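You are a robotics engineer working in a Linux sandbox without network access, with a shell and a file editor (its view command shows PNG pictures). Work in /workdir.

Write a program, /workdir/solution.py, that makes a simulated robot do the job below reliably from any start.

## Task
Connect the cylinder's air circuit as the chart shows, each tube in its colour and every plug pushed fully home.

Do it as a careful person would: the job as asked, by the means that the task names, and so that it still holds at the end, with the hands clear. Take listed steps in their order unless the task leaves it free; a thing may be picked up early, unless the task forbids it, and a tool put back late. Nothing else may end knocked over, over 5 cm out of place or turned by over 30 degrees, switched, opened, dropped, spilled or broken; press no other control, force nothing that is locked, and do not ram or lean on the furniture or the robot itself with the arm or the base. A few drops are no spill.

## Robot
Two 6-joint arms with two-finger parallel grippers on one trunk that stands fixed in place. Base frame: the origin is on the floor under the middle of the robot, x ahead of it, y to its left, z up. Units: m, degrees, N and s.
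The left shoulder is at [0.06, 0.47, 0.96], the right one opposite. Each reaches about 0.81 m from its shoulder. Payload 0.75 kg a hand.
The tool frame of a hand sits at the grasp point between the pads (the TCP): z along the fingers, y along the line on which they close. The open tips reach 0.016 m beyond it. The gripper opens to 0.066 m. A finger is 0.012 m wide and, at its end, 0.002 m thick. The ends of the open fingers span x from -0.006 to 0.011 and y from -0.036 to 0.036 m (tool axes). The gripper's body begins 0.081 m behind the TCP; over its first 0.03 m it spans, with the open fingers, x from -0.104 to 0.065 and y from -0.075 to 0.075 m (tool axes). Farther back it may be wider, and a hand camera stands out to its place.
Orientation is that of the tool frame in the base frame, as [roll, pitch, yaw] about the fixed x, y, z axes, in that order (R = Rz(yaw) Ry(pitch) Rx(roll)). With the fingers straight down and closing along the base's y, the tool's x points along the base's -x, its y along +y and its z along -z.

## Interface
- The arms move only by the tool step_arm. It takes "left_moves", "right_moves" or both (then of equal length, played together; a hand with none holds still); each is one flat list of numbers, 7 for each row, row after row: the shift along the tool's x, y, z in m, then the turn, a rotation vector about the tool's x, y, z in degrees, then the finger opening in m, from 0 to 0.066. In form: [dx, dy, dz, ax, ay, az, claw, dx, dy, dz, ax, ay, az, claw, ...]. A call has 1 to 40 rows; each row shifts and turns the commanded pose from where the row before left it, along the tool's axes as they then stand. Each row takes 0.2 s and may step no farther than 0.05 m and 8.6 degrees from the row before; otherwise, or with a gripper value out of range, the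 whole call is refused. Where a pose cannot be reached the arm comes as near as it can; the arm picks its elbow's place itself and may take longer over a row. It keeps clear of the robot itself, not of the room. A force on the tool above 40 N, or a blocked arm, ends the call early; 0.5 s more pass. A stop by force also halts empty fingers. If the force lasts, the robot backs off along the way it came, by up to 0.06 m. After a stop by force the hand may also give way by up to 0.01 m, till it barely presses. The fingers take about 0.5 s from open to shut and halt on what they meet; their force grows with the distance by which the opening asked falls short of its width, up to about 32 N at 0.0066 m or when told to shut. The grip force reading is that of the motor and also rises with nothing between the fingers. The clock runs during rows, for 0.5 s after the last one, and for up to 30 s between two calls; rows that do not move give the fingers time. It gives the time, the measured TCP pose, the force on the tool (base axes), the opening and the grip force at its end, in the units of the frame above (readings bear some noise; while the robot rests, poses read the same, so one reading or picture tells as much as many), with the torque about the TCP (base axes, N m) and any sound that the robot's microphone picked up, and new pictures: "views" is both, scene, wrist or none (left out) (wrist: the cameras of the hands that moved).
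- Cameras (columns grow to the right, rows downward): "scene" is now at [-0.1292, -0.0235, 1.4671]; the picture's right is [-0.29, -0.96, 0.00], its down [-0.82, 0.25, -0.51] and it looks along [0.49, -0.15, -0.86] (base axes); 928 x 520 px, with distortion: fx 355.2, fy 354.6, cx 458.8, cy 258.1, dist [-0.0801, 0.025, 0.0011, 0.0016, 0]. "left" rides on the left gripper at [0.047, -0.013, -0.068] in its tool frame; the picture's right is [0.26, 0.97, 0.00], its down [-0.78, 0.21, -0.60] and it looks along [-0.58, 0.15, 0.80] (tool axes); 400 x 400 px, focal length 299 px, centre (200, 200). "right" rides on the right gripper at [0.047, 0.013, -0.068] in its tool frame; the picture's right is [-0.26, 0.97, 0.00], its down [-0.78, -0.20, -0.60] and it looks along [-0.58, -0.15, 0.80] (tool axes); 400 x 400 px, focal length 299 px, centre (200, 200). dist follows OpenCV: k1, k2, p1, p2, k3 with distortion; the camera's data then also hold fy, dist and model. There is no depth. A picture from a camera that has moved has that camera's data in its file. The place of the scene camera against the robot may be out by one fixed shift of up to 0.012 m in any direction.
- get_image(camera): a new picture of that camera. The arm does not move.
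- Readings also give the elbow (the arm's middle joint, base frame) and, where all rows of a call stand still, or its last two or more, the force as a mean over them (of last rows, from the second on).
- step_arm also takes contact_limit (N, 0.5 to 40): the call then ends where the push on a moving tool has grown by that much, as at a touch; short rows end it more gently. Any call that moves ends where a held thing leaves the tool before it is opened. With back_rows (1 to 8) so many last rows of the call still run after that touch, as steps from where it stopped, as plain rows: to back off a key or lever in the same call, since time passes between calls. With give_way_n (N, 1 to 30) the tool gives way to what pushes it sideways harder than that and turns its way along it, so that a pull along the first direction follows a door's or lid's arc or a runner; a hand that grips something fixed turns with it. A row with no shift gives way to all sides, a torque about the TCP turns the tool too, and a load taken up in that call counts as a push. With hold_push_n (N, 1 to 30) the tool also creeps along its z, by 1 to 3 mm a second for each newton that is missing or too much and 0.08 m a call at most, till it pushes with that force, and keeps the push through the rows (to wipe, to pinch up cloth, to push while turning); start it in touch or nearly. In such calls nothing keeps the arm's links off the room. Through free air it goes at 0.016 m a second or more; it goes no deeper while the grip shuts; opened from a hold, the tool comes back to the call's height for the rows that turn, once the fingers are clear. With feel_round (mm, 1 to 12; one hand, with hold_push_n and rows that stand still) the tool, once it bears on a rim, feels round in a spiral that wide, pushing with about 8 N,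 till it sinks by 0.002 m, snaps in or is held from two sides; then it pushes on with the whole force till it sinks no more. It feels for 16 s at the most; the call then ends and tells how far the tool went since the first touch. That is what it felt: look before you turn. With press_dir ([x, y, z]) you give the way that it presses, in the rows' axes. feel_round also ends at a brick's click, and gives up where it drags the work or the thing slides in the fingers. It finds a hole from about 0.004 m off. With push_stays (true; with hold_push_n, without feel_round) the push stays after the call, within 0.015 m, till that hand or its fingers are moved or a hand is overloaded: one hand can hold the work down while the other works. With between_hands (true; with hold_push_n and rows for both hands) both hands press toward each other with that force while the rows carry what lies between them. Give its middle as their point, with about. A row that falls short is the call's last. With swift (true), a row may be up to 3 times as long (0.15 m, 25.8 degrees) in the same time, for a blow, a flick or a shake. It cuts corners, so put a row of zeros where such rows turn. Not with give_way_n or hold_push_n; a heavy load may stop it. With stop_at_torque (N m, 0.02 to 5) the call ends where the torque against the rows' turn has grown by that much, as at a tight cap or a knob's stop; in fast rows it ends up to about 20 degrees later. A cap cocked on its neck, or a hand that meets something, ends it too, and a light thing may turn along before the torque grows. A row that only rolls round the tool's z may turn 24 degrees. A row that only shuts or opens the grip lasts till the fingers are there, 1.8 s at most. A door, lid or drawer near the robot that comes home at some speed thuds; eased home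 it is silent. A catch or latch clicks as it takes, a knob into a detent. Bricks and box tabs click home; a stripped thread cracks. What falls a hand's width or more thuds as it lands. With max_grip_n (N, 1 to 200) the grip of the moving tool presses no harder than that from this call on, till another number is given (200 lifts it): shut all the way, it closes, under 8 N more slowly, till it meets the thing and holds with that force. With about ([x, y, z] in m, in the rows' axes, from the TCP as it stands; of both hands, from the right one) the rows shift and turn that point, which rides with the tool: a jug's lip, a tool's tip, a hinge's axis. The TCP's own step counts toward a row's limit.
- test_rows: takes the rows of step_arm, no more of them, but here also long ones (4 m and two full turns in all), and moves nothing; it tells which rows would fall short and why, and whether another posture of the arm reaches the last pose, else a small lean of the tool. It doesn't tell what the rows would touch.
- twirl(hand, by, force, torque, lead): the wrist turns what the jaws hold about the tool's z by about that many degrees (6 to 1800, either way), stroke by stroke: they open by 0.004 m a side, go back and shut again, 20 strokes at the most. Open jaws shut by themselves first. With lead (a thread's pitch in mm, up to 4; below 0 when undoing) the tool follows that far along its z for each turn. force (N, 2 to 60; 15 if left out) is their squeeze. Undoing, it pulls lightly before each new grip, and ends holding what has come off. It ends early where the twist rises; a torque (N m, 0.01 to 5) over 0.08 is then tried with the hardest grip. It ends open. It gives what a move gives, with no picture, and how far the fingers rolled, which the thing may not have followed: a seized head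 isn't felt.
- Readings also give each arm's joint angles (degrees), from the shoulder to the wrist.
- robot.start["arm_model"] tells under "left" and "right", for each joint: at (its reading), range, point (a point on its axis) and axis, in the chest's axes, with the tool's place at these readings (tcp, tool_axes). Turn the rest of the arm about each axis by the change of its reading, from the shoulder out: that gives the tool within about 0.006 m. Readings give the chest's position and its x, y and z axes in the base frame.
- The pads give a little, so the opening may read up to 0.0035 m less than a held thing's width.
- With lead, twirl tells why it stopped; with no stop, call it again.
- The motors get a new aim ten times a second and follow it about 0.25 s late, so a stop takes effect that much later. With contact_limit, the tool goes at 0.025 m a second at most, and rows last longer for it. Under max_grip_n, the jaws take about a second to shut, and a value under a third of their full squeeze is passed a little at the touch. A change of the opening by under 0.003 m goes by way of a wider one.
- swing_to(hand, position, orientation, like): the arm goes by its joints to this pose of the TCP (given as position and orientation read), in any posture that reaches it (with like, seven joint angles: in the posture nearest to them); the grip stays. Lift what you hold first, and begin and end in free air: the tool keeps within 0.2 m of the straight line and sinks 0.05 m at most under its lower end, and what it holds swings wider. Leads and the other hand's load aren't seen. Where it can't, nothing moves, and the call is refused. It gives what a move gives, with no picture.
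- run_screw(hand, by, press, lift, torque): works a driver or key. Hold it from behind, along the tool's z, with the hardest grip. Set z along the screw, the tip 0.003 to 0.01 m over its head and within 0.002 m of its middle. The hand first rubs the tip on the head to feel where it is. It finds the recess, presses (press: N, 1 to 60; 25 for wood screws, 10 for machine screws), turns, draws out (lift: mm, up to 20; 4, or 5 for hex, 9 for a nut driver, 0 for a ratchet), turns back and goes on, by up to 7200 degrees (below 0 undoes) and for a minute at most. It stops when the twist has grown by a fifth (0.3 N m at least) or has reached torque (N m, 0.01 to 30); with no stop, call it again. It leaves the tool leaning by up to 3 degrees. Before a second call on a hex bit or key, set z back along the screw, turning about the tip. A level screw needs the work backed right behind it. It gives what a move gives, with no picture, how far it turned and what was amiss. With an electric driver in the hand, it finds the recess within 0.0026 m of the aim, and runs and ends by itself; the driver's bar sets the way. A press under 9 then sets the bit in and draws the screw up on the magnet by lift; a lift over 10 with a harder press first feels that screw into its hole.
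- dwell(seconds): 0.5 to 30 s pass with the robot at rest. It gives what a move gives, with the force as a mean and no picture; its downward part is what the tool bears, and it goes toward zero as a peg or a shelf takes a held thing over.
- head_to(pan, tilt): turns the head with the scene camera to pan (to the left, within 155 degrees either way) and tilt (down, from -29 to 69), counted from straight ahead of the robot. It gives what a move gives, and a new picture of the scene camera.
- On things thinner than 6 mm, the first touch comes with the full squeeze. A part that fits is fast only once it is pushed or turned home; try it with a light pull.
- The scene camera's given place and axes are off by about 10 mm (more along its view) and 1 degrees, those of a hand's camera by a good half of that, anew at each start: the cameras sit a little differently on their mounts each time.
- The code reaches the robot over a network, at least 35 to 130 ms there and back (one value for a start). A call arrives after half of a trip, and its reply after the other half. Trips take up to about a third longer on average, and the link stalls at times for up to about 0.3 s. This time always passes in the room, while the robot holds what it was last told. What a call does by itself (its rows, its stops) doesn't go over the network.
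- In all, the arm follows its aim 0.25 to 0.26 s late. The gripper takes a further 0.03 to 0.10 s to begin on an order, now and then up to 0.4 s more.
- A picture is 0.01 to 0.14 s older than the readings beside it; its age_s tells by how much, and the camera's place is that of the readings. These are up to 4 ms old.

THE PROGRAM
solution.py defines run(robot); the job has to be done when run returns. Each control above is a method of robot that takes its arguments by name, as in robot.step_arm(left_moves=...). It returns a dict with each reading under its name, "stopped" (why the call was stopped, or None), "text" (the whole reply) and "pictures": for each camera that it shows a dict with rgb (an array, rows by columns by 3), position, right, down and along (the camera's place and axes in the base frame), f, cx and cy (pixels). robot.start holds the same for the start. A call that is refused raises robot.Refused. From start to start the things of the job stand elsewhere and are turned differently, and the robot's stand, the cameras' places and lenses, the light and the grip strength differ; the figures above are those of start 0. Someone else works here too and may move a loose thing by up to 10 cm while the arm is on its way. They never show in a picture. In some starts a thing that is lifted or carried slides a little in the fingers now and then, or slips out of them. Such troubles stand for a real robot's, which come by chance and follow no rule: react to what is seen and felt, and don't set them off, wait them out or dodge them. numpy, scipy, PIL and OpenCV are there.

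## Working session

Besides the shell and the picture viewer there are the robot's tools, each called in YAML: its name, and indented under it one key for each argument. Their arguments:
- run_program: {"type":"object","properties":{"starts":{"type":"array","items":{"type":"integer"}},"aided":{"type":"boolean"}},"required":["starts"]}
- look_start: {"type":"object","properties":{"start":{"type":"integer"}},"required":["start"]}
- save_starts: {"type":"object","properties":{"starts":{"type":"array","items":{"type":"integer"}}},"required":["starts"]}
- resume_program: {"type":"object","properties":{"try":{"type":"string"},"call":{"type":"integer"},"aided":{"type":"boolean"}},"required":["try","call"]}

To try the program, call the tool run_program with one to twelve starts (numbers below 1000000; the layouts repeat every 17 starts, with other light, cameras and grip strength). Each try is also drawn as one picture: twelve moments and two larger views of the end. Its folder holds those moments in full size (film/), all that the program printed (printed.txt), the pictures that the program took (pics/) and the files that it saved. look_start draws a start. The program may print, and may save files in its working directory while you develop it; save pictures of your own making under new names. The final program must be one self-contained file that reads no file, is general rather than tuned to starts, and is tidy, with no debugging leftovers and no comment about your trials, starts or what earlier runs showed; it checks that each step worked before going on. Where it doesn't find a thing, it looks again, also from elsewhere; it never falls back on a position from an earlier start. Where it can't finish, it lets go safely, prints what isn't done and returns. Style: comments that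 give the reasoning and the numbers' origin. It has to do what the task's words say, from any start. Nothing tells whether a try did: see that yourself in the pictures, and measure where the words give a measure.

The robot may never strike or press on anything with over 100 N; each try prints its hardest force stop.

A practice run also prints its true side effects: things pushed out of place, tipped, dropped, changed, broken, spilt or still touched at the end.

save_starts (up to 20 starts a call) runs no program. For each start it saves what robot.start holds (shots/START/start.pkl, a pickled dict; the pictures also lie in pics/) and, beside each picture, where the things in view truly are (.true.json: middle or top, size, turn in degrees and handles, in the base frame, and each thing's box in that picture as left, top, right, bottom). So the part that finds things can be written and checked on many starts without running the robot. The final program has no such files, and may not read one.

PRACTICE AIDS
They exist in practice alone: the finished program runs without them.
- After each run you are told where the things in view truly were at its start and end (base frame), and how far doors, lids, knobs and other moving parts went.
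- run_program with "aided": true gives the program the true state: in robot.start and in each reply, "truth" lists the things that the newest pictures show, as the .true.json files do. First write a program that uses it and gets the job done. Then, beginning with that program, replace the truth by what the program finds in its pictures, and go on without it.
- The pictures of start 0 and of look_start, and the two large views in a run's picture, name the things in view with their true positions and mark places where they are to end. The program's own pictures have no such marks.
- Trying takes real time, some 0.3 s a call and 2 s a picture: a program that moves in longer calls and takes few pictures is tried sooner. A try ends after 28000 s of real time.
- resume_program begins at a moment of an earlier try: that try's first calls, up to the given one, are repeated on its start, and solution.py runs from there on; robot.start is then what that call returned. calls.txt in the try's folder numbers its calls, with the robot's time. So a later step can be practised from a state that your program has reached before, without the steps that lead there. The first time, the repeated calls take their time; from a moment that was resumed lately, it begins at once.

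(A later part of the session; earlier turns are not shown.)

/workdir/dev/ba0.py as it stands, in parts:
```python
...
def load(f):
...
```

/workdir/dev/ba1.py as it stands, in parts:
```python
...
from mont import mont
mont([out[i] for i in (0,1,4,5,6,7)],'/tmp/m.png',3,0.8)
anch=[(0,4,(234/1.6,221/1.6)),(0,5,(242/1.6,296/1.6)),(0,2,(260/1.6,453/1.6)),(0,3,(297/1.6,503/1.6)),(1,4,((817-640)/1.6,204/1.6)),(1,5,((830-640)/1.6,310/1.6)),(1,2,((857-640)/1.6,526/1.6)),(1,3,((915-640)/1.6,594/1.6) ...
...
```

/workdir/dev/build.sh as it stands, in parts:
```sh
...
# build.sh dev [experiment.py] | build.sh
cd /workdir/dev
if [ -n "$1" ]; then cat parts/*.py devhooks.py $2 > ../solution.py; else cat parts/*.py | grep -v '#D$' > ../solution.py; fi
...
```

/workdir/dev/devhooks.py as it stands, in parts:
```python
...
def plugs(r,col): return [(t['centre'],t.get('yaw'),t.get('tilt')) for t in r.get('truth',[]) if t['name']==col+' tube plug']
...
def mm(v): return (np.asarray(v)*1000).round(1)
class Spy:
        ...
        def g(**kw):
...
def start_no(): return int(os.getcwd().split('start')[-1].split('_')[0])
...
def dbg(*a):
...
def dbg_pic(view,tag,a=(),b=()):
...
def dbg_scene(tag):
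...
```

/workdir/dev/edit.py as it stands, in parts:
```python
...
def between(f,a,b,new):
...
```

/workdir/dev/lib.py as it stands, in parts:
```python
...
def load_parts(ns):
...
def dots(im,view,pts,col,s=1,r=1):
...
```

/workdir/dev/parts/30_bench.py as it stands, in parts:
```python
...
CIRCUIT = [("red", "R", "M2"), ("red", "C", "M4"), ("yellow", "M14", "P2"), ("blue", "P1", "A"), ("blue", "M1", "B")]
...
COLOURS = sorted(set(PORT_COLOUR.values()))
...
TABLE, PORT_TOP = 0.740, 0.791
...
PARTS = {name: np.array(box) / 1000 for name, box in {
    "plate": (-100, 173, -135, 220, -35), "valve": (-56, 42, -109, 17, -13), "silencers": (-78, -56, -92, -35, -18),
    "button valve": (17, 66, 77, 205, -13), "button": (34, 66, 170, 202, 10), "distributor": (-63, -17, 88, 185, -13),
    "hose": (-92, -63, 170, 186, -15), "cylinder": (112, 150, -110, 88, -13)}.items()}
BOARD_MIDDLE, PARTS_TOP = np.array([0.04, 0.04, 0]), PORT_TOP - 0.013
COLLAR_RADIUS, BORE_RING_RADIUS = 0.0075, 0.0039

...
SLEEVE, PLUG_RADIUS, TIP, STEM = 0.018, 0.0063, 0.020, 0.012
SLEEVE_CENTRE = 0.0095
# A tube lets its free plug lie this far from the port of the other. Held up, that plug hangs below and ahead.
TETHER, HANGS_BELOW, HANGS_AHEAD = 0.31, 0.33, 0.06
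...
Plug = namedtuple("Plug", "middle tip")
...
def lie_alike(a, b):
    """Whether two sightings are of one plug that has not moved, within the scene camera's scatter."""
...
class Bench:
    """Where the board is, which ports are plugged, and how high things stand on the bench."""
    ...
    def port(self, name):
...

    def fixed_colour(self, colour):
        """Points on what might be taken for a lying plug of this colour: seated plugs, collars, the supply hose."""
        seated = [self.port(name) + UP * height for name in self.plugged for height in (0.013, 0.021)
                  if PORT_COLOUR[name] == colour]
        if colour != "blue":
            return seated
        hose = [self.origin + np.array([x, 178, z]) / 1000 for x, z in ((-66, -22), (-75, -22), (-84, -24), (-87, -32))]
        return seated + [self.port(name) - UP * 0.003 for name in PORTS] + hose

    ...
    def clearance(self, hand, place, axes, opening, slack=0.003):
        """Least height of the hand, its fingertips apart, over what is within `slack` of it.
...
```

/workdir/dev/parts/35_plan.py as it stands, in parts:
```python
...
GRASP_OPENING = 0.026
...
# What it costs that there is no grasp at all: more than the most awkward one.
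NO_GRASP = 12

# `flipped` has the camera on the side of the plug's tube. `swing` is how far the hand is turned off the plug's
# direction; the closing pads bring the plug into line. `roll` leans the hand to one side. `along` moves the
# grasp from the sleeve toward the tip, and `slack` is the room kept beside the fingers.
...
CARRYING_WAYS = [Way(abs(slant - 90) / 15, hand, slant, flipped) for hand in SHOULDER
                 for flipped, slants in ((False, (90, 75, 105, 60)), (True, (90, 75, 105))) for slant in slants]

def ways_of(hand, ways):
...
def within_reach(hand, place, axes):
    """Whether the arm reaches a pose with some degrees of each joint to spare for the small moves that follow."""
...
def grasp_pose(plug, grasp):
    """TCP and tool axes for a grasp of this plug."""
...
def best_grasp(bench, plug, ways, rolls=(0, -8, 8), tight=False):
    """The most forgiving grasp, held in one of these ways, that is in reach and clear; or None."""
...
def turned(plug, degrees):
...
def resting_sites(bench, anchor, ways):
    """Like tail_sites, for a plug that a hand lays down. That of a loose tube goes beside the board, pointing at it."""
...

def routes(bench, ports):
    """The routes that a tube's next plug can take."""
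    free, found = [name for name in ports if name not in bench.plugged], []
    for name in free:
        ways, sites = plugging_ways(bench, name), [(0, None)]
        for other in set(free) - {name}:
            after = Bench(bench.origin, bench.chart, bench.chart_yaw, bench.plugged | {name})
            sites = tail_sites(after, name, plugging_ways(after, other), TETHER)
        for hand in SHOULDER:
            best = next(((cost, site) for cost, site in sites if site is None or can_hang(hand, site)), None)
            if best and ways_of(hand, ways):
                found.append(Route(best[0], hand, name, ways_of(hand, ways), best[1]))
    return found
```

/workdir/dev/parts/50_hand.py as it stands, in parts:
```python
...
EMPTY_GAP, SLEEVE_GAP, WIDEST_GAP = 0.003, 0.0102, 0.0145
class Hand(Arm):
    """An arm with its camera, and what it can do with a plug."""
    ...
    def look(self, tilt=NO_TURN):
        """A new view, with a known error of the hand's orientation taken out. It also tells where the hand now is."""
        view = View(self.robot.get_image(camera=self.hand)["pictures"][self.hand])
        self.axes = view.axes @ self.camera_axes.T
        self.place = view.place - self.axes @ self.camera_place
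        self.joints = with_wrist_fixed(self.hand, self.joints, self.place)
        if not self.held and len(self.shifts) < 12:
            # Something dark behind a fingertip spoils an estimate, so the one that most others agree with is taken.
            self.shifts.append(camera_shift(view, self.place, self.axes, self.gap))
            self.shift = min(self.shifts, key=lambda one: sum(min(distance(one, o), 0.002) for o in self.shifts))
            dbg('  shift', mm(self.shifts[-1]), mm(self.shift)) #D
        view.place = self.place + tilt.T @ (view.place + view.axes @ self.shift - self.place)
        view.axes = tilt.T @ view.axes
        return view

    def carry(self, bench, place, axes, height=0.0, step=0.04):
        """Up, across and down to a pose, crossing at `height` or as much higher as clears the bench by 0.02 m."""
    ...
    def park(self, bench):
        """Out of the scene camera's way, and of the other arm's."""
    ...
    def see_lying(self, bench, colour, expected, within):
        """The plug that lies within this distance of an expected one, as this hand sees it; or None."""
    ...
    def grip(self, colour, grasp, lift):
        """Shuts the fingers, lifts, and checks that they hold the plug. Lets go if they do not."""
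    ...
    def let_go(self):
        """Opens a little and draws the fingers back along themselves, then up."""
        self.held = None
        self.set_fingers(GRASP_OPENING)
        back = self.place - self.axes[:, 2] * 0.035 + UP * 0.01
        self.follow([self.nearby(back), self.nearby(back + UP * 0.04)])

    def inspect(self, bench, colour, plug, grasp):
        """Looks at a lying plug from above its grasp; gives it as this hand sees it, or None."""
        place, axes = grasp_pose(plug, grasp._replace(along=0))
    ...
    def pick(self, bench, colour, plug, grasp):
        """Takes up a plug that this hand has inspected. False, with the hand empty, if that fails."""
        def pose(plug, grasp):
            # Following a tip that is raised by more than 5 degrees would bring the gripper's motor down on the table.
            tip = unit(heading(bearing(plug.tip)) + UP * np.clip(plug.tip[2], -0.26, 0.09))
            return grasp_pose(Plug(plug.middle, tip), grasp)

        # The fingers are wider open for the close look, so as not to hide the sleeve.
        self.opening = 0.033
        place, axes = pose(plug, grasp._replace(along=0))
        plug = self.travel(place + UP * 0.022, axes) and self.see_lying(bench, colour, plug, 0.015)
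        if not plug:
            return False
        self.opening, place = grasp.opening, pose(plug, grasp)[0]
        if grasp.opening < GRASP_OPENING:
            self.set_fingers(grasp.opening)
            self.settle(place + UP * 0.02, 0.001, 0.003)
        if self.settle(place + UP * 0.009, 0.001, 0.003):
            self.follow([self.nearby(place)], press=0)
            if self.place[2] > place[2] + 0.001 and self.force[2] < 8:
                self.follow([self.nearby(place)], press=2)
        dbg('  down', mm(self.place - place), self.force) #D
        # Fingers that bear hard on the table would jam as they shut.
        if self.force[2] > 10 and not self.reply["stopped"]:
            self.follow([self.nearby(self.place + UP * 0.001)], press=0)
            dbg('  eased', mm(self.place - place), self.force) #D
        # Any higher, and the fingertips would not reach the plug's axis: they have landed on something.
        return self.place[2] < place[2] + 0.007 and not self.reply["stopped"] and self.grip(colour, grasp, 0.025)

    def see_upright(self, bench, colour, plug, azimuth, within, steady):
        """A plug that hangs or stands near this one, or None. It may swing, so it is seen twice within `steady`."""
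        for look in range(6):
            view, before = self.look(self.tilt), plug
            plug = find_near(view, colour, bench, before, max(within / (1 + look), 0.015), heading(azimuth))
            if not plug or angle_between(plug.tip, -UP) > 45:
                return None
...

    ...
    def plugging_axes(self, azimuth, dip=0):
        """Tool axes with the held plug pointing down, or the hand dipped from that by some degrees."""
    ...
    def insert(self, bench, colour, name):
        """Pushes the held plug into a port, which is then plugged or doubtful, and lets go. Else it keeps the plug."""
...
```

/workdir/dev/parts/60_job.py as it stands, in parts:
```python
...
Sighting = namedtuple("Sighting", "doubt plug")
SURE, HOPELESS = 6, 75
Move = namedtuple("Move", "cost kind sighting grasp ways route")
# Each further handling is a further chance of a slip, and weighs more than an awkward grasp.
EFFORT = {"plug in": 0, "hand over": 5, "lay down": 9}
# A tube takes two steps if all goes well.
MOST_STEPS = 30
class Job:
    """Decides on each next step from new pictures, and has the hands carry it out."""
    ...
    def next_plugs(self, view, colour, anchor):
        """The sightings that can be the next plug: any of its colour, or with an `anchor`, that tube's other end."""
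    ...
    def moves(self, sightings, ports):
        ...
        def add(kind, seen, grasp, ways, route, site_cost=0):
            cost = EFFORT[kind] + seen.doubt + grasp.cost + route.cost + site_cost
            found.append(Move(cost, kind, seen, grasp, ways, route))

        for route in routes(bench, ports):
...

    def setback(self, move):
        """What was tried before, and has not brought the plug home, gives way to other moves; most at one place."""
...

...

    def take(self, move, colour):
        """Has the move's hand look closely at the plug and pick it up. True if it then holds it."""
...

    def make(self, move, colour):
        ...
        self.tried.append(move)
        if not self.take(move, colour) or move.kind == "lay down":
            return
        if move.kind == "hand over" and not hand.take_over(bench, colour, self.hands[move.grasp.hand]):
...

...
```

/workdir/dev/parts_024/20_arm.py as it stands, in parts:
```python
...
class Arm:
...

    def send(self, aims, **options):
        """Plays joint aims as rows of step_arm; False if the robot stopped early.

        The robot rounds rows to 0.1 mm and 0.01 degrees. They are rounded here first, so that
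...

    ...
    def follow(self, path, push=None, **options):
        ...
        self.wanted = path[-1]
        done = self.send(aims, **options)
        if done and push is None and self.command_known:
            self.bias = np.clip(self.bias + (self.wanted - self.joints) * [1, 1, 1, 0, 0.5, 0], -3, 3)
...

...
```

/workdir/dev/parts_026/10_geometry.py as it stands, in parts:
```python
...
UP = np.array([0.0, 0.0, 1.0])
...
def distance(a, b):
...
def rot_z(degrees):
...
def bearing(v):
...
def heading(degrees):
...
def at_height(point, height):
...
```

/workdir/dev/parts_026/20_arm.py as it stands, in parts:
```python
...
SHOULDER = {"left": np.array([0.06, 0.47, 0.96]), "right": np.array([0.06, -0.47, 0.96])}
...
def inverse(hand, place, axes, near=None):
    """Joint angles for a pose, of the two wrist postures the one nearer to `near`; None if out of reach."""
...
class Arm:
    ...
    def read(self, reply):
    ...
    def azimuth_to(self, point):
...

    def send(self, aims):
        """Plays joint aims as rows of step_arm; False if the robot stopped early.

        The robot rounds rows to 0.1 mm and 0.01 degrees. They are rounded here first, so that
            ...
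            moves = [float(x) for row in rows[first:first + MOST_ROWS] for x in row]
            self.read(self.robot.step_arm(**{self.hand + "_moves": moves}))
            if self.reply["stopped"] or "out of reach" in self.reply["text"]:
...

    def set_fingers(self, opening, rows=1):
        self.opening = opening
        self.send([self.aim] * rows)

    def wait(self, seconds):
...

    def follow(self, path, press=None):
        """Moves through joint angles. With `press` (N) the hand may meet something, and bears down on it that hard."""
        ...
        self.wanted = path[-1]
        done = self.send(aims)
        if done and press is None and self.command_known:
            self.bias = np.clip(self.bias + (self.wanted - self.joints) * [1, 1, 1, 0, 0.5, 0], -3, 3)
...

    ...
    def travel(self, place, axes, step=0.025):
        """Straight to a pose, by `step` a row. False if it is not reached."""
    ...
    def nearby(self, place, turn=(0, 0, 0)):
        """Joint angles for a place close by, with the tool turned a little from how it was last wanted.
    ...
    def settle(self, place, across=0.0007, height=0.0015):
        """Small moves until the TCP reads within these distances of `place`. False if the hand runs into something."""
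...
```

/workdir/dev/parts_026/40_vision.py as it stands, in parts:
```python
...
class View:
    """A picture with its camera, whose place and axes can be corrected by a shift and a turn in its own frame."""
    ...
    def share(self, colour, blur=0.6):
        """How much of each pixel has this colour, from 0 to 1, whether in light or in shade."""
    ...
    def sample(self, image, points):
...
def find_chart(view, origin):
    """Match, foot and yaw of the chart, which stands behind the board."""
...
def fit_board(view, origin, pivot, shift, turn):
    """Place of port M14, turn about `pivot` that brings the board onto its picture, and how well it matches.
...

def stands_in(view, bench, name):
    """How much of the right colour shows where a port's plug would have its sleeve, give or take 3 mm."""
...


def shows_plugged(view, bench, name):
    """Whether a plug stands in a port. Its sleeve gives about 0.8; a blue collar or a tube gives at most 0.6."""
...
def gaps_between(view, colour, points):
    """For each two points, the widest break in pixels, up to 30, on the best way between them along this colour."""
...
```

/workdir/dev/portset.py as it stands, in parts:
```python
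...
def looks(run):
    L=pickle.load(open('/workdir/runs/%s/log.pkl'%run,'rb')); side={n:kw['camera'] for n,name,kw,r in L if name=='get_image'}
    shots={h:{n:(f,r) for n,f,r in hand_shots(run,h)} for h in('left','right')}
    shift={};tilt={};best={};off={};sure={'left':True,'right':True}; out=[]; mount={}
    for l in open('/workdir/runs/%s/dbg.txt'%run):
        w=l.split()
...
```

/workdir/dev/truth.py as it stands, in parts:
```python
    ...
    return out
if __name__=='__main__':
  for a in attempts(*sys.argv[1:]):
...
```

```bash
cd /workdir/dev; cp -r parts parts_028; cat > /tmp/e2.py <<'EOF'
import sys; sys.path.insert(0,'/workdir/dev'); from edit import *
f='20_arm.py'
sub(f,'''    def send(self, aims):
        """Plays joint aims as rows of step_arm; False if the robot stopped early.
''','''    def send(self, aims, **options):
        """Plays joint aims as rows of step_arm, with these of its options; False if the robot stopped early.
''')
sub(f,'''self.robot.step_arm(**{self.hand + "_moves": moves}))''','''self.robot.step_arm(**{self.hand + "_moves": moves}, **options))''')
sub(f,'''    def set_fingers(self, opening, rows=1):
        self.opening = opening
        self.send([self.aim] * rows)
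''','''    def set_fingers(self, opening, rows=1, **options):
        self.opening = opening
        self.send([self.aim] * rows, **options)
''')
sub(f,'''    def follow(self, path, press=None):''','''    def follow(self, path, press=None, **options):''')
sub(f,'''        done = self.send(aims)
''','''        done = self.send(aims, **options)
''')

f='30_bench.py'
sub(f,'''BOARD_MIDDLE, PARTS_TOP = np.array([0.04, 0.04, 0]), PORT_TOP - 0.013
''','''BOARD_MIDDLE, PLATE_TOP, PARTS_TOP = np.array([0.04, 0.04, 0]), PORT_TOP + PARTS["plate"][-1], PORT_TOP - 0.013
''')
sub(f,'''SLEEVE_CENTRE = 0.0095
''','''SLEEVE_CENTRE, TUBE_RADIUS = 0.0095, 0.003
''')
sub(f,'''    def fixed_colour(self, colour):''','''    def near_finished(self, point, colour):
        """Whether a finished tube of this colour could pass through a point."""
        return any(sum(distance(point, self.port(name)) for name in ports) < TETHER + 0.02
                   for its_colour, *ports in CIRCUIT if its_colour == colour and set(ports) <= self.plugged)

    def fixed_colour(self, colour):''')

f='40_vision.py'
sub(f,'''def stands_in(view''','''def find_stretches(view, colour, bench):
    """Where a tube of this colour runs straight and by itself, on the table or the board's plate.

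    Each stretch is given as a plug that lies in its place, so that it can be grasped like one.
    """
    # A map of the bench, at 2 mm a pixel.
    grid = np.moveaxis(np.mgrid[-0.26:0.3:0.002, -0.47:0.47:0.002, 0:1][..., 0], 0, -1) + bench.origin + BOARD_MIDDLE
    ground = bench.height(grid)
    grid[..., 2] = ground + TUBE_RADIUS
    shares = {each: view.sample(view.share(each, 0.4), grid) for each in COLOURS}
    anything, matches = np.maximum.reduce(list(shares.values())), []
    for angle in range(0, 180, 15):
        # In mm: the colour has to run on for 14 either way, with no tube beside it where the fingers go.
        along, aside = np.abs(np.tensordot(rot_z(-angle)[:2, :2], np.mgrid[-20:21:2, -20:21:2], 1))
        line, beside = (along <= 14) & (aside < 1.2), (along <= 8) & (9 <= aside) & (aside <= 18)
        matches.append(cv2.filter2D(shares[colour], -1, line / line.sum()) - cv2.dilate(anything, np.uint8(beside)))
    best, angles = np.max(matches, 0) * (ground <= PLATE_TOP), np.argmax(matches, 0) * 15
    # From afar, a tube is under 2 pixels wide and matches only about 0.3.
    peaks = (best > 0.15) & (best == cv2.dilate(best, np.ones((11, 11))))
    return [Plug(point + UP * (PLUG_RADIUS - TUBE_RADIUS), heading(angle))
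            for point, angle in zip(grid[peaks], angles[peaks])]


def stands_in(view''')

f='35_plan.py'
sub(f,'''def routes(bench, ports):''','''def drag_poses(start, axes, hand, end):
    """Poses, 0.02 m apart, from a grasp straight to over a point. The hand turns along with its arm."""
    places = np.linspace(start, at_height(end, start[2]), int(distance(start, end) / 0.02) + 2)
    return [(place, rot_z(bearing(place - SHOULDER[hand]) - bearing(start - SHOULDER[hand])) @ axes) for place in places]


def can_drag(bench, stretch, grasp, site):
    """Whether a tube can be drawn from a stretch to a site, far enough to matter and over nothing but the plate."""
    start, axes = grasp_pose(stretch, grasp)
    return distance(stretch.middle, site.middle) > 0.1 and all(
        within_reach(grasp.hand, place, axes) and bench.height(place, 0.015) <= PLATE_TOP
        and bench.clearance(grasp.hand, place, axes, 0) > 0.006
        for place, axes in drag_poses(start + UP * DRAG_HEIGHT, axes, grasp.hand, site.middle))


def routes(bench, ports):''')
sub(f,'''NO_GRASP = 12
''','''NO_GRASP = 12
# A tube is dragged with the fingertips so high that they pass over the board's plate and over loose plugs.
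DRAG_HEIGHT = 0.024
''')

f='50_hand.py'
sub(f,'''        """Opens a little and draws the fingers back along themselves, then up."""
        self.held = None
        self.set_fingers(GRASP_OPENING)
        back =''','''        self.held = None
        self.set_fingers(GRASP_OPENING)
        self.draw_back()

    def draw_back(self):
        """Draws the fingers back along themselves, then up."""
        back =''')
between(f,'''        plug = self.travel(place + UP * 0.022, axes) and''','''    def see_upright''','''        arrived = self.carry(bench, place + UP * 0.022, axes, place[2] + 0.07, 0.025)
        plug = arrived and self.see_lying(bench, colour, plug, 0.015)
        if not plug:
            return False
        self.opening, place = grasp.opening, pose(plug, grasp)[0]
        heights = (0.009,)
        if grasp.opening < GRASP_OPENING:
            self.set_fingers(grasp.opening)
            heights = (0.02, 0.009)
        if not self.reply["stopped"] and all(self.settle(place + UP * height, 0.001, 0.003) for height in heights):
            self.follow([self.nearby(place)], press=0)
            if self.place[2] > place[2] + 0.001 and self.force[2] < 8:
                self.follow([self.nearby(place)], press=2)
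        dbg('  down', mm(self.place - place), self.force) #D
        # Any higher, and the fingertips would not reach the plug's axis: they have landed on something.
        if self.place[2] > place[2] + 0.007 or self.reply["stopped"]:
            self.draw_back()
            return False
        self.ease()
        return self.grip(colour, grasp, 0.025)

    def ease(self):
        """Takes the weight off fingers that bear hard on the table, as they would jam in shutting."""
        if self.force[2] > 10:
            z0 = self.place.copy() #D
            self.follow([self.nearby(self.place + UP * 0.001)], press=0)
            dbg('  eased', mm(self.place - z0), self.force) #D

    def touch_down(self, place):
        """Lowers the hand until the fingers bear on something, down to 0.02 m below `place`."""
        for height in np.arange(0.016, -0.021, -0.004):
            self.follow([self.nearby(place + UP * height)], press=0)
            dbg('  lower', mm(height), mm(self.place - place), self.force) #D
            if self.reply["stopped"] or (self.place[2] > place[2] + height + 0.002 and self.force[2] > 6):
                break
        self.ease()

    def drag(self, bench, colour, stretch, grasp, site):
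        """Takes a tube by a free stretch and draws it toward a site, so that its plug comes out into the open."""
        place, axes = grasp_pose(stretch, grasp)
        self.opening = 0.05
        if not self.carry(bench, place + UP * 0.06, axes, 0.95):
            return
        view = self.look() #D
        dbg_pic(view, 'stretch', [s.middle for s in find_stretches(view, colour, bench)], [stretch.middle]) #D
        # The camera looks along the tube, so it shows how far aside that lies even if it arches off the table.
        misses = [seen.middle - stretch.middle for seen in find_stretches(self.look(), colour, bench)
                  if distance(seen.middle, stretch.middle) < 0.035 and abs(seen.tip @ stretch.tip) > 0.7]
        dbg('  stretch', *map(mm, misses)) #D
        if not misses:
            return
        aside = np.cross(UP, stretch.tip)
        self.opening, place = GRASP_OPENING, place + aside * (aside @ min(misses, key=np.linalg.norm))
        self.settle(place + UP * 0.03, 0.002, 0.004)
        self.touch_down(place)
        try:
            # Held so lightly, the tube runs through the fingers rather than pull on a plug that is already in.
            self.set_fingers(0.0, max_grip_n=3)
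            dbg('  shut', self.gap, self.reply[self.hand + '_grip_force']) #D
            if self.gap > EMPTY_GAP:
                path = [self.joints]
                for pose in drag_poses(self.place + UP * DRAG_HEIGHT, self.axes, self.hand, site.middle):
                    goal = inverse(self.hand, *pose, path[-1])
                    path += [] if goal is None else [goal]
                # Friction alone reads as up to 15 N; more means that the plug is caught.
                self.follow(path, press=0, contact_limit=18)
                dbg('  dragged', self.gap, mm(self.place - site.middle), self.force) #D
                dbg_scene('dragged') #D
        finally:
            self.set_fingers(GRASP_OPENING, max_grip_n=200)
        self.draw_back()

''')

f='60_job.py'
sub(f,'''EFFORT = {"plug in": 0, "hand over": 5, "lay down": 9}
''','''EFFORT = {"plug in": 0, "hand over": 5, "lay down": 9, "drag": 12}
# A plug on the board may lie at any height, which leaves its place unsure among the parts and the seated plugs.
ON_BOARD = 5
''')
sub(f,'''            cost = EFFORT[kind] + seen.doubt + grasp.cost + route.cost + site_cost
''','''            cost = EFFORT[kind] + seen.doubt + grasp.cost + route.cost + site_cost
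            cost += ON_BOARD * (bench.height(seen.plug.middle) > TABLE)
''')
between(f,'''    def setback(self''','''    def take(self''','''    def drags(self, view, colour, ports):
        """The moves that drag a tube by a free stretch. The worse that is joined to the tube's port, the more doubt."""
        bench, anchor, found = self.bench, self.bench.anchor(ports), []
        stretches = [stretch for stretch in find_stretches(view, colour, bench)
                     if not bench.near_finished(stretch.middle, colour)
                     and not (anchor and distance(stretch.middle, bench.port(anchor)) > TETHER)]
        if not stretches or any(shows_plugged(view, bench, name) for name in set(ports) - bench.plugged):
            return found
        doubts = np.zeros(len(stretches))
        if anchor:
            doubts = gaps_between(view, colour, [bench.port(anchor) + UP * 0.02] + [s.middle for s in stretches])[0, 1:]
        dbg_pic(view, 'stretches', [s.middle + s.tip * d for s in stretches for d in (-0.005, 0.005)]) #D
        ends = [(cost, route._replace(site=site)) for route in routes(bench, ports)
                for cost, site in resting_sites(bench, anchor, route.ways)]
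        ends.sort(key=lambda pair: pair[0])
        for (doubt, stretch), hand, turn in product(zip(doubts, stretches), SHOULDER, (0, 180)):
            stretch, ways = turned(stretch, turn), ways_of(hand, CARRYING_WAYS)
            grasp = best_grasp(bench, stretch, ways, rolls=(0,))
            end = grasp and next((pair for pair in ends if can_drag(bench, stretch, grasp, pair[1].site)), None)
            if end:
                cost = EFFORT["drag"] + doubt + grasp.cost + end[0] / 2
                found.append(Move(cost, "drag", Sighting(doubt, stretch), grasp, ways, end[1]))
        dbg('  drags', len(stretches), doubts, ['%.0f' % m.cost for m in found]) #D
        return found

    def rank(self, move):
        """A move's cost. What has been tried, and has not brought the plug home, gives way; most at one place."""
        return move.cost + sum(
            1 + 4 * lie_alike(old.sighting.plug, move.sighting.plug) for old in self.tried
            if (old.kind, old.grasp.hand, old.route.port) == (move.kind, move.grasp.hand, move.route.port))

    def choose(self, colour, ports):
        """The best next move for a tube, or None. Looks from further places until that move's plug is beyond doubt."""
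        anchor, views, moves, move = self.bench.anchor(ports), [], [], None
        for view in self.views():
            sightings = self.next_plugs(view, colour, anchor)
            dbg('scene', colour, *['%.1f (%d,%d) %d;' % (c, *mm(p.middle - self.bench.origin)[:2], bearing(p.tip)) for c, p in sightings]) #D
            if not anchor:
                self.lay_before[colour] = (self.lay_before[colour] if views else []) + [plug for _, plug in sightings]
            views.append(view)
            moves += self.moves(sightings, ports) if sightings else []
            move = min(moves, key=self.rank, default=None)
            if move and move.sighting.doubt < SURE:
                break
        self.park()
        if not move or self.rank(move) > EFFORT["drag"]:
            move = min(moves + self.drags(views[0], colour, ports), key=self.rank, default=None)
        return move

''')
sub(f,'''        if not self.take(move, colour) or move.kind == "lay down":
''','''        if move.kind == "drag":
            self.hands[move.grasp.hand].drag(bench, colour, move.sighting.plug, move.grasp, route.site)
            return
        if not self.take(move, colour) or move.kind == "lay down":
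''')
EOF
python3 /tmp/e2.py && ./build.sh dev && python3 names.py
cat > /tmp/t3.py <<'EOF'
import sys,re,time; sys.path.insert(0,'/workdir/dev'); from lib import *
ns={}; load_parts(ns); globals().update({k:v for k,v in ns.items() if not k.startswith('__')})
ns['dbg']=lambda *a:print(*a); ns['dbg_pic']=lambda *a:None; ns['mm']=mm
def scene_of(run,call):
    L=pickle.load(open('/workdir/runs/%s/log.pkl'%run,'rb'))
    fs=sorted(glob.glob('/workdir/runs/%s/pics/*_scene.png'%run),key=lambda f:int(os.path.basename(f).split('_')[0]))[1:]
    ns_=[n for n,name,kw,r in L if name=='head_to' or (name=='get_image' and kw['camera']=='scene')]
    T=open('/workdir/runs/%s/dbg.txt'%run).read()
    origin=np.array([float(x) for x in re.search(r'bench \[(.*?)\]',T).group(1).split()])
    view=View(pic(fs[ns_.index(call)]))
    o,turn,m=fit_board(view,origin,view.place,0.008,0.8); view.axes=turn.T@view.axes; view.place=view.place+origin-o
    line=re.search(r'%3d chart .*'%call,T).group(0)
    _,chart,yaw=find_chart(view,origin)
    return view,Bench(origin,chart,yaw,re.findall(r'(\w+)\*',line))
if __name__=='__main__':
  ims=[]
  for run,call,colour,ports in (('028_start120',381,'blue',['P1','A']),('028_start133',120,'red',['R','M2']),('028_start133',400,'red',['C','M4']),('028_start133',584,'yellow',['M14','P2'])):
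    view,bench=scene_of(run,call); job=Job.__new__(Job); job.bench=bench; job.tried=[]
    t=time.time(); M=job.drags(view,colour,ports); print(run,time.time()-t)
    im=cv2.resize(np.clip(view.rgb,0,255).astype(np.uint8)[...,::-1],None,fx=2,fy=2,interpolation=cv2.INTER_CUBIC)
    for s in find_stretches(view,colour,bench): dots(im,view,[s.middle+s.tip*d for d in(-.006,0,.006)],(0,255,0),2)
    if M:
        m=min(M,key=lambda m:m.cost); print(m.cost,m.grasp,mm(m.sighting.plug.middle-bench.origin),mm(m.route.site.middle-bench.origin))
        dots(im,view,np.linspace(m.sighting.plug.middle,m.route.site.middle,15),(255,0,255),2,2)
    ims.append(im[300:720,500:1300])
  cv2.imwrite('/tmp/m.png',np.vstack([np.hstack(ims[:2]),np.hstack(ims[2:])]))
EOF
python3 /tmp/t3.py
```

```text
undefined set() unused {'LOG', 'snap', '__getattr__', 'start_no', 'said', 'dump_pics', 'dbg_touch', 'dbg_seated', 'M14S', 'plugs'}
  drags 11 [18. 18. 18. 18. 18. 30.  0.  0.  0.  0.  0.] ['14', '15']
028_start120 0.9201202392578125
14.0 Grasp(cost=2.0, hand='left', slant=60, flipped=False, swing=0, roll=0, along=0, opening=0.026, slack=0.003) [146.  202.  -28.7] [-45.8 407.1 -44.7]
  drags 4 [0. 4. 0. 0.] []
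028_start133 0.6168177127838135Traceback (most recent call last):
  File "/tmp/t3.py", line 18, in <module>
    view,bench=scene_of(run,call); job=Job.__new__(Job); job.bench=bench; job.tried=[]
               ~~~~~~~~^^^^^^^^^^
  File "/tmp/t3.py", line 10, in scene_of
    view=View(pic(fs[ns_.index(call)]))
                     ~~~~~~~~~^^^^^^
ValueError: 400 is not in list
```

View /tmp/m.png

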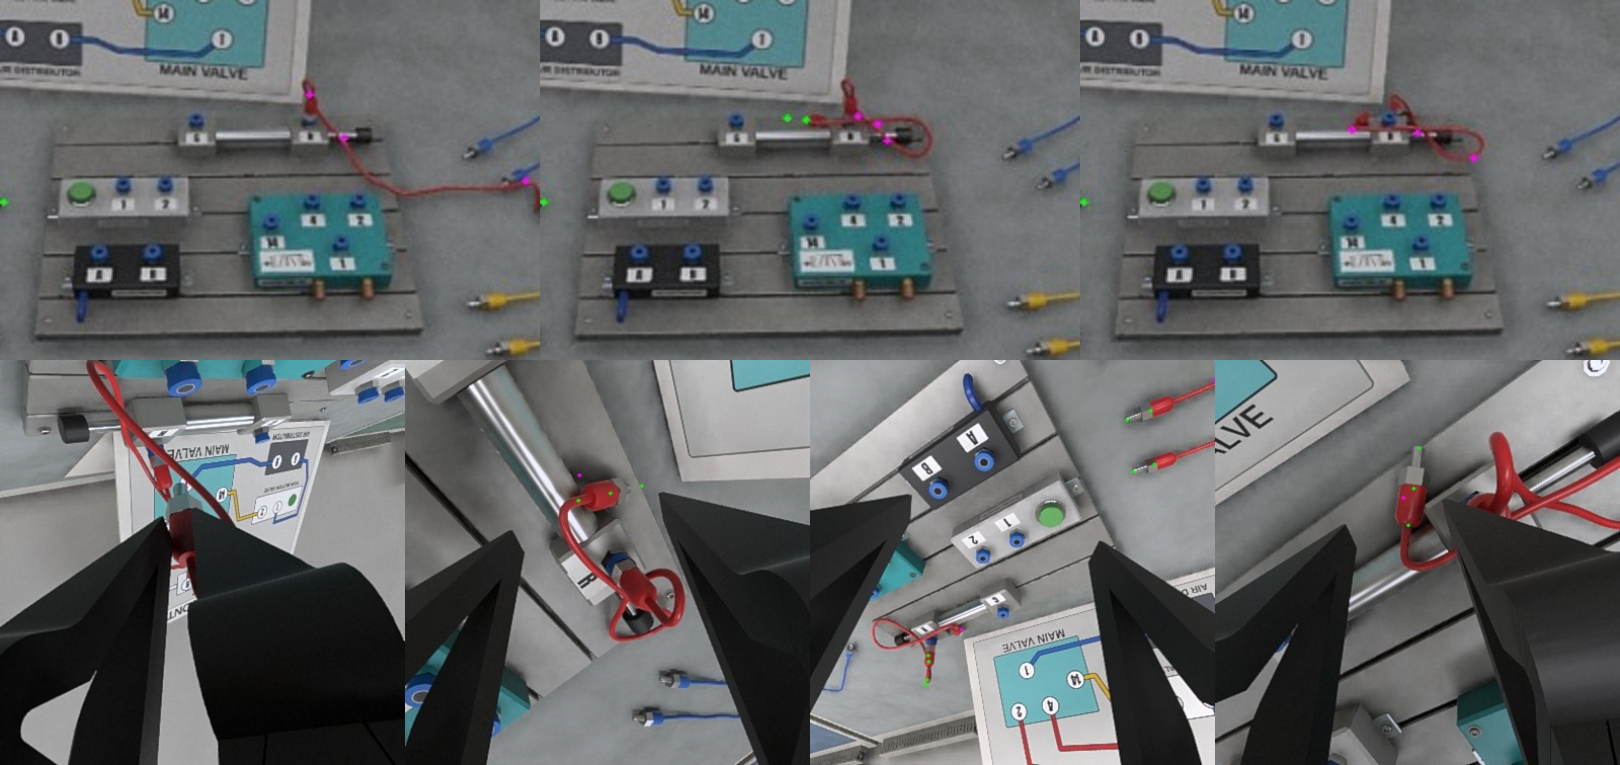

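```bash
cd /workdir; sed -i "s/('028_start133',400,'red'/('028_start133',494,'red'/" /tmp/t3.py; python3 /tmp/t3.py
```

```text
  drags 11 [18. 18. 18. 18. 18. 30.  0.  0.  0.  0.  0.] ['14', '15']
028_start120 0.6022989749908447
14.0 Grasp(cost=2.0, hand='left', slant=60, flipped=False, swing=0, roll=0, along=0, opening=0.026, slack=0.003) [146.  202.  -28.7] [-45.8 407.1 -44.7]
  drags 4 [0. 4. 0. 0.] []
028_start133 0.4670145511627197
  drags 4 [0. 0. 0. 0.] ['12', '12', '12', '12', '12', '12', '12', '12']
028_start133 0.35022974014282227
12.0 Grasp(cost=0.0, hand='right', slant=90, flipped=False, swing=0, roll=0, along=0, opening=0.026, slack=0.003) [ -52.  -276.   -44.7] [  74.6 -317.7  -44.7]
  drags 9 [0. 0. 0. 0. 0. 0. 0. 0. 0.] ['13', '13', '13', '13', '13', '13', '13', '13', '13', '13', '13', '14', '19']
028_start133 0.7883245944976807
12.506481481481481 Grasp(cost=0.0, hand='right', slant=90, flipped=False, swing=0, roll=0, along=0, opening=0.026, slack=0.003) [ -14.  -166.   -44.7] [ -48.6 -275.7  -44.7]
```

View /tmp/m.png

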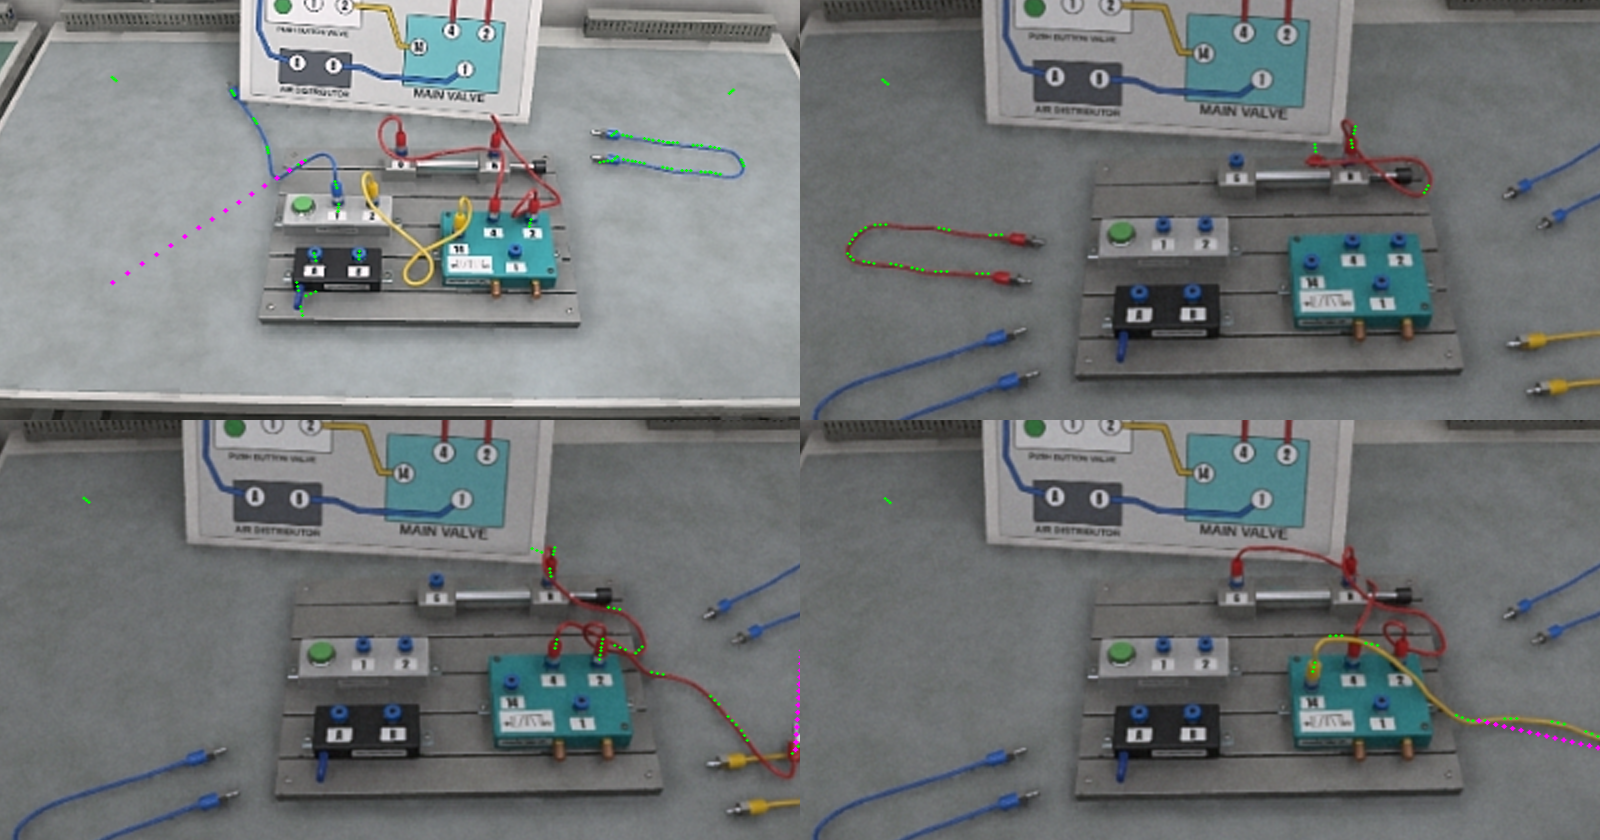

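```bash
cd /workdir; cat > /tmp/t4.py <<'EOF'
exec(open('/tmp/t3.py').read().split("if __name__")[0])
for run,call,colour,ports in (('028_start120',381,'blue',['P1','A']),('028_start133',120,'red',['R','M2'])):
    view,bench=scene_of(run,call); anchor=bench.anchor(ports); print(bench.origin,mm(bench.chart-bench.origin),bench.chart_yaw)
    for s in find_stretches(view,colour,bench):
        if distance(s.middle,bench.port(anchor))>TETHER: continue
        G=[best_grasp(bench,turned(s,t),ways_of(h,CARRYING_WAYS),rolls=(0,-12,12)) for h in SHOULDER for t in (0,180)]
        print(mm(s.middle-bench.origin),round(bearing(s.tip)),[g and (round(g.cost,1),*g[1:6]) for g in G])
EOF
python3 /tmp/t4.py
```

```text
[ 0.483 -0.071  0.791] [280. 100. -51.] -6
[-92.  178.  -28.7] 15 [(0.7, 'left', 90, True, -10, 0), None, (2.7, 'right', 60, False, 10, 0), None]
[-68.  170.  -28.7] 120 [None, None, None, None]
[-58.  186.  -28.7] 15 [None, None, None, None]
[-14.  170.  -28.7] 15 [None, None, None, None]
[-10.  118.  -28.7] 0 [None, None, None, None]
[ 46.  -90.  -28.7] 165 [None, None, None, None]
[ 66.  148.  -28.7] 0 [None, None, None, None]
[106.  154.  -28.7] 15 [None, None, None, None]
[146.  202.  -28.7] 135 [None, (2.0, 'left', 60, False, 0, 0), None, None]
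[186.  254.  -44.7] 15 [(2.7, 'left', 60, False, -10, 0), None, None, None]
[246.  280.  -44.7] 30 [None, None, None, None]
[ 0.435 -0.074  0.791] [236. 152. -51.] -6
[ 132.  -138.   -44.7] 150 [None, None, None, None]
[200.  -22.  -44.7] 0 [None, None, None, None]
[204.  -64.  -43.4] 0 [None, None, None, None]
[228.  -70.  -44.7] 165 [None, None, None, None]
```

```bash
cd /workdir/dev; cat > /tmp/e3.py <<'EOF'
import sys; sys.path.insert(0,'/workdir/dev'); from edit import *
f='40_vision.py'
between(f,'''    """Where a tube of this colour runs straight''','''def stands_in(view''','''    """Where a tube of this colour runs straight and by itself, on the table or the plate, 0.02 m clear of all parts.

    Each stretch is given as a plug that lies in its place, so that it can be grasped like one.
    """
    # A map of the bench, at 2 mm a pixel.
    grid = np.moveaxis(np.mgrid[-0.26:0.3:0.002, -0.47:0.47:0.002, 0:1][..., 0], 0, -1) + bench.origin + BOARD_MIDDLE
    grid[..., 2] = bench.height(grid) + TUBE_RADIUS
    shares = {each: view.sample(view.share(each, 0.4), grid) for each in COLOURS}
    anything, matches = np.maximum.reduce(list(shares.values())), []
    for angle in range(0, 180, 15):
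        # In mm: the colour has to run on for 14 either way, with no tube beside it where the fingers go.
        along, aside = np.abs(np.tensordot(rot_z(-angle)[:2, :2], np.mgrid[-20:21:2, -20:21:2], 1))
        line, beside = (along <= 14) & (aside < 1.2), (along <= 8) & (9 <= aside) & (aside <= 18)
        crowding = cv2.dilate(anything, np.uint8(beside), borderValue=0)
        matches.append(cv2.filter2D(shares[colour], -1, line / line.sum()) - crowding)
    best, angles, ground = np.max(matches, 0), np.argmax(matches, 0) * 15, bench.height(grid, 0.02)
    best *= ground <= PLATE_TOP
    # From afar, a tube is under 2 pixels wide and matches only about 0.3.
    peaks = (best > 0.15) & (best == cv2.dilate(best, np.ones((11, 11))))
    return [Plug(at_height(point, height + PLUG_RADIUS), heading(angle))
            for point, height, angle in zip(grid[peaks], ground[peaks], angles[peaks])]


''')
f='35_plan.py'
sub(f,'(90, 75, 105, 60))','(90, 75, 105, 60, 52))')
f='50_hand.py'
sub(f,'''down to 0.02 m below `place`."""
        for height in np.arange(0.016, -0.021, -0.004):''','''which may be up to 0.03 m below `place`."""
        for height in np.arange(0.016, -0.033, -0.004):''')
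sub(f,'''        misses = [seen.middle - stretch.middle for seen in find_stretches(self.look(), colour, bench)
                  if distance(seen.middle, stretch.middle) < 0.035 and abs(seen.tip @ stretch.tip) > 0.7]
''','''        misses = [at_height(seen.middle - stretch.middle, 0) for seen in find_stretches(self.look(), colour, bench)
                  if distance(seen.middle, stretch.middle) < 0.04 and abs(seen.tip @ stretch.tip) > 0.7]
''')
EOF
python3 /tmp/e3.py
cat > exp/drop.py <<'EOF'
# stress: the second plug of each tube is dropped once at a random place; some whole tubes too
DBG_SCENES=False
RND=np.random.default_rng(start_no()); DROPPED=set(); _insert=Hand.insert
def insert(self,bench,colour,name):
    ports=[t[1:] for t in CIRCUIT if name in t[1:]][0]; anchor=bench.anchor(ports); key=(ports,bool(anchor))
    if key not in DROPPED and RND.random()<(1 if anchor else 0.25):
        DROPPED.add(key)
        for _ in range(200):
            c=bench.port(anchor) if anchor else bench.origin+BOARD_MIDDLE
            p=at_height(c+heading(RND.uniform(0,360))*RND.uniform(0.03,0.27),RND.uniform(0.85,0.9) if anchor else 0.95)
            axes=self.plugging_axes(self.azimuth_to(p))
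            if within_reach(self.hand,p,axes) and bench.clearance(self.hand,p,axes,0.03)>0.025 and p[0]>0.27 and bench.height(p,0.03)<0.83:
                self.carry(bench,p,axes,0.9); dbg('DROP',name,mm(p-bench.origin)); self.let_go(); return
    _insert(self,bench,colour,name)
Hand.insert=insert
_drag=Hand.drag
def drag(self,*a):
    global DBG_SCENES
    DBG_SCENES=True
    try: _drag(self,*a)
    finally: DBG_SCENES=False
Hand.drag=drag
EOF
./build.sh dev exp/drop.py; python3 /tmp/t3.py
```

```text
  drags 5 [0. 0. 0. 0. 0.] ['14', '15']
028_start120 0.5566465854644775
14.0 Grasp(cost=2.0, hand='left', slant=60, flipped=False, swing=0, roll=0, along=0, opening=0.026, slack=0.003) [146.  202.  -28.7] [-45.8 407.1 -44.7]
  drags 2 [0. 0.] ['12', '19']
028_start133 0.6053783893585205
12.05 Grasp(cost=0.0, hand='right', slant=90, flipped=False, swing=0, roll=0, along=0, opening=0.026, slack=0.003) [ 132.  -138.   -28.7] [  44.2 -314.1  -44.7]
  drags 4 [0. 0. 0. 0.] ['12', '12', '12', '12', '12', '12', '12', '12']
028_start133 0.4660830497741699
12.0 Grasp(cost=0.0, hand='right', slant=90, flipped=False, swing=0, roll=0, along=0, opening=0.026, slack=0.003) [ -52.  -276.   -44.7] [  74.6 -317.7  -44.7]
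  drags 9 [0. 0. 0. 0. 0. 8. 0. 0. 0.] ['13', '13', '13', '13', '13', '13', '13', '13', '13', '13', '21', '21', '14', '19']
028_start133 1.1008093357086182
12.506481481481481 Grasp(cost=0.0, hand='right', slant=90, flipped=False, swing=0, roll=0, along=0, opening=0.026, slack=0.003) [ -14.  -166.   -44.7] [ -48.6 -275.7  -44.7]
```

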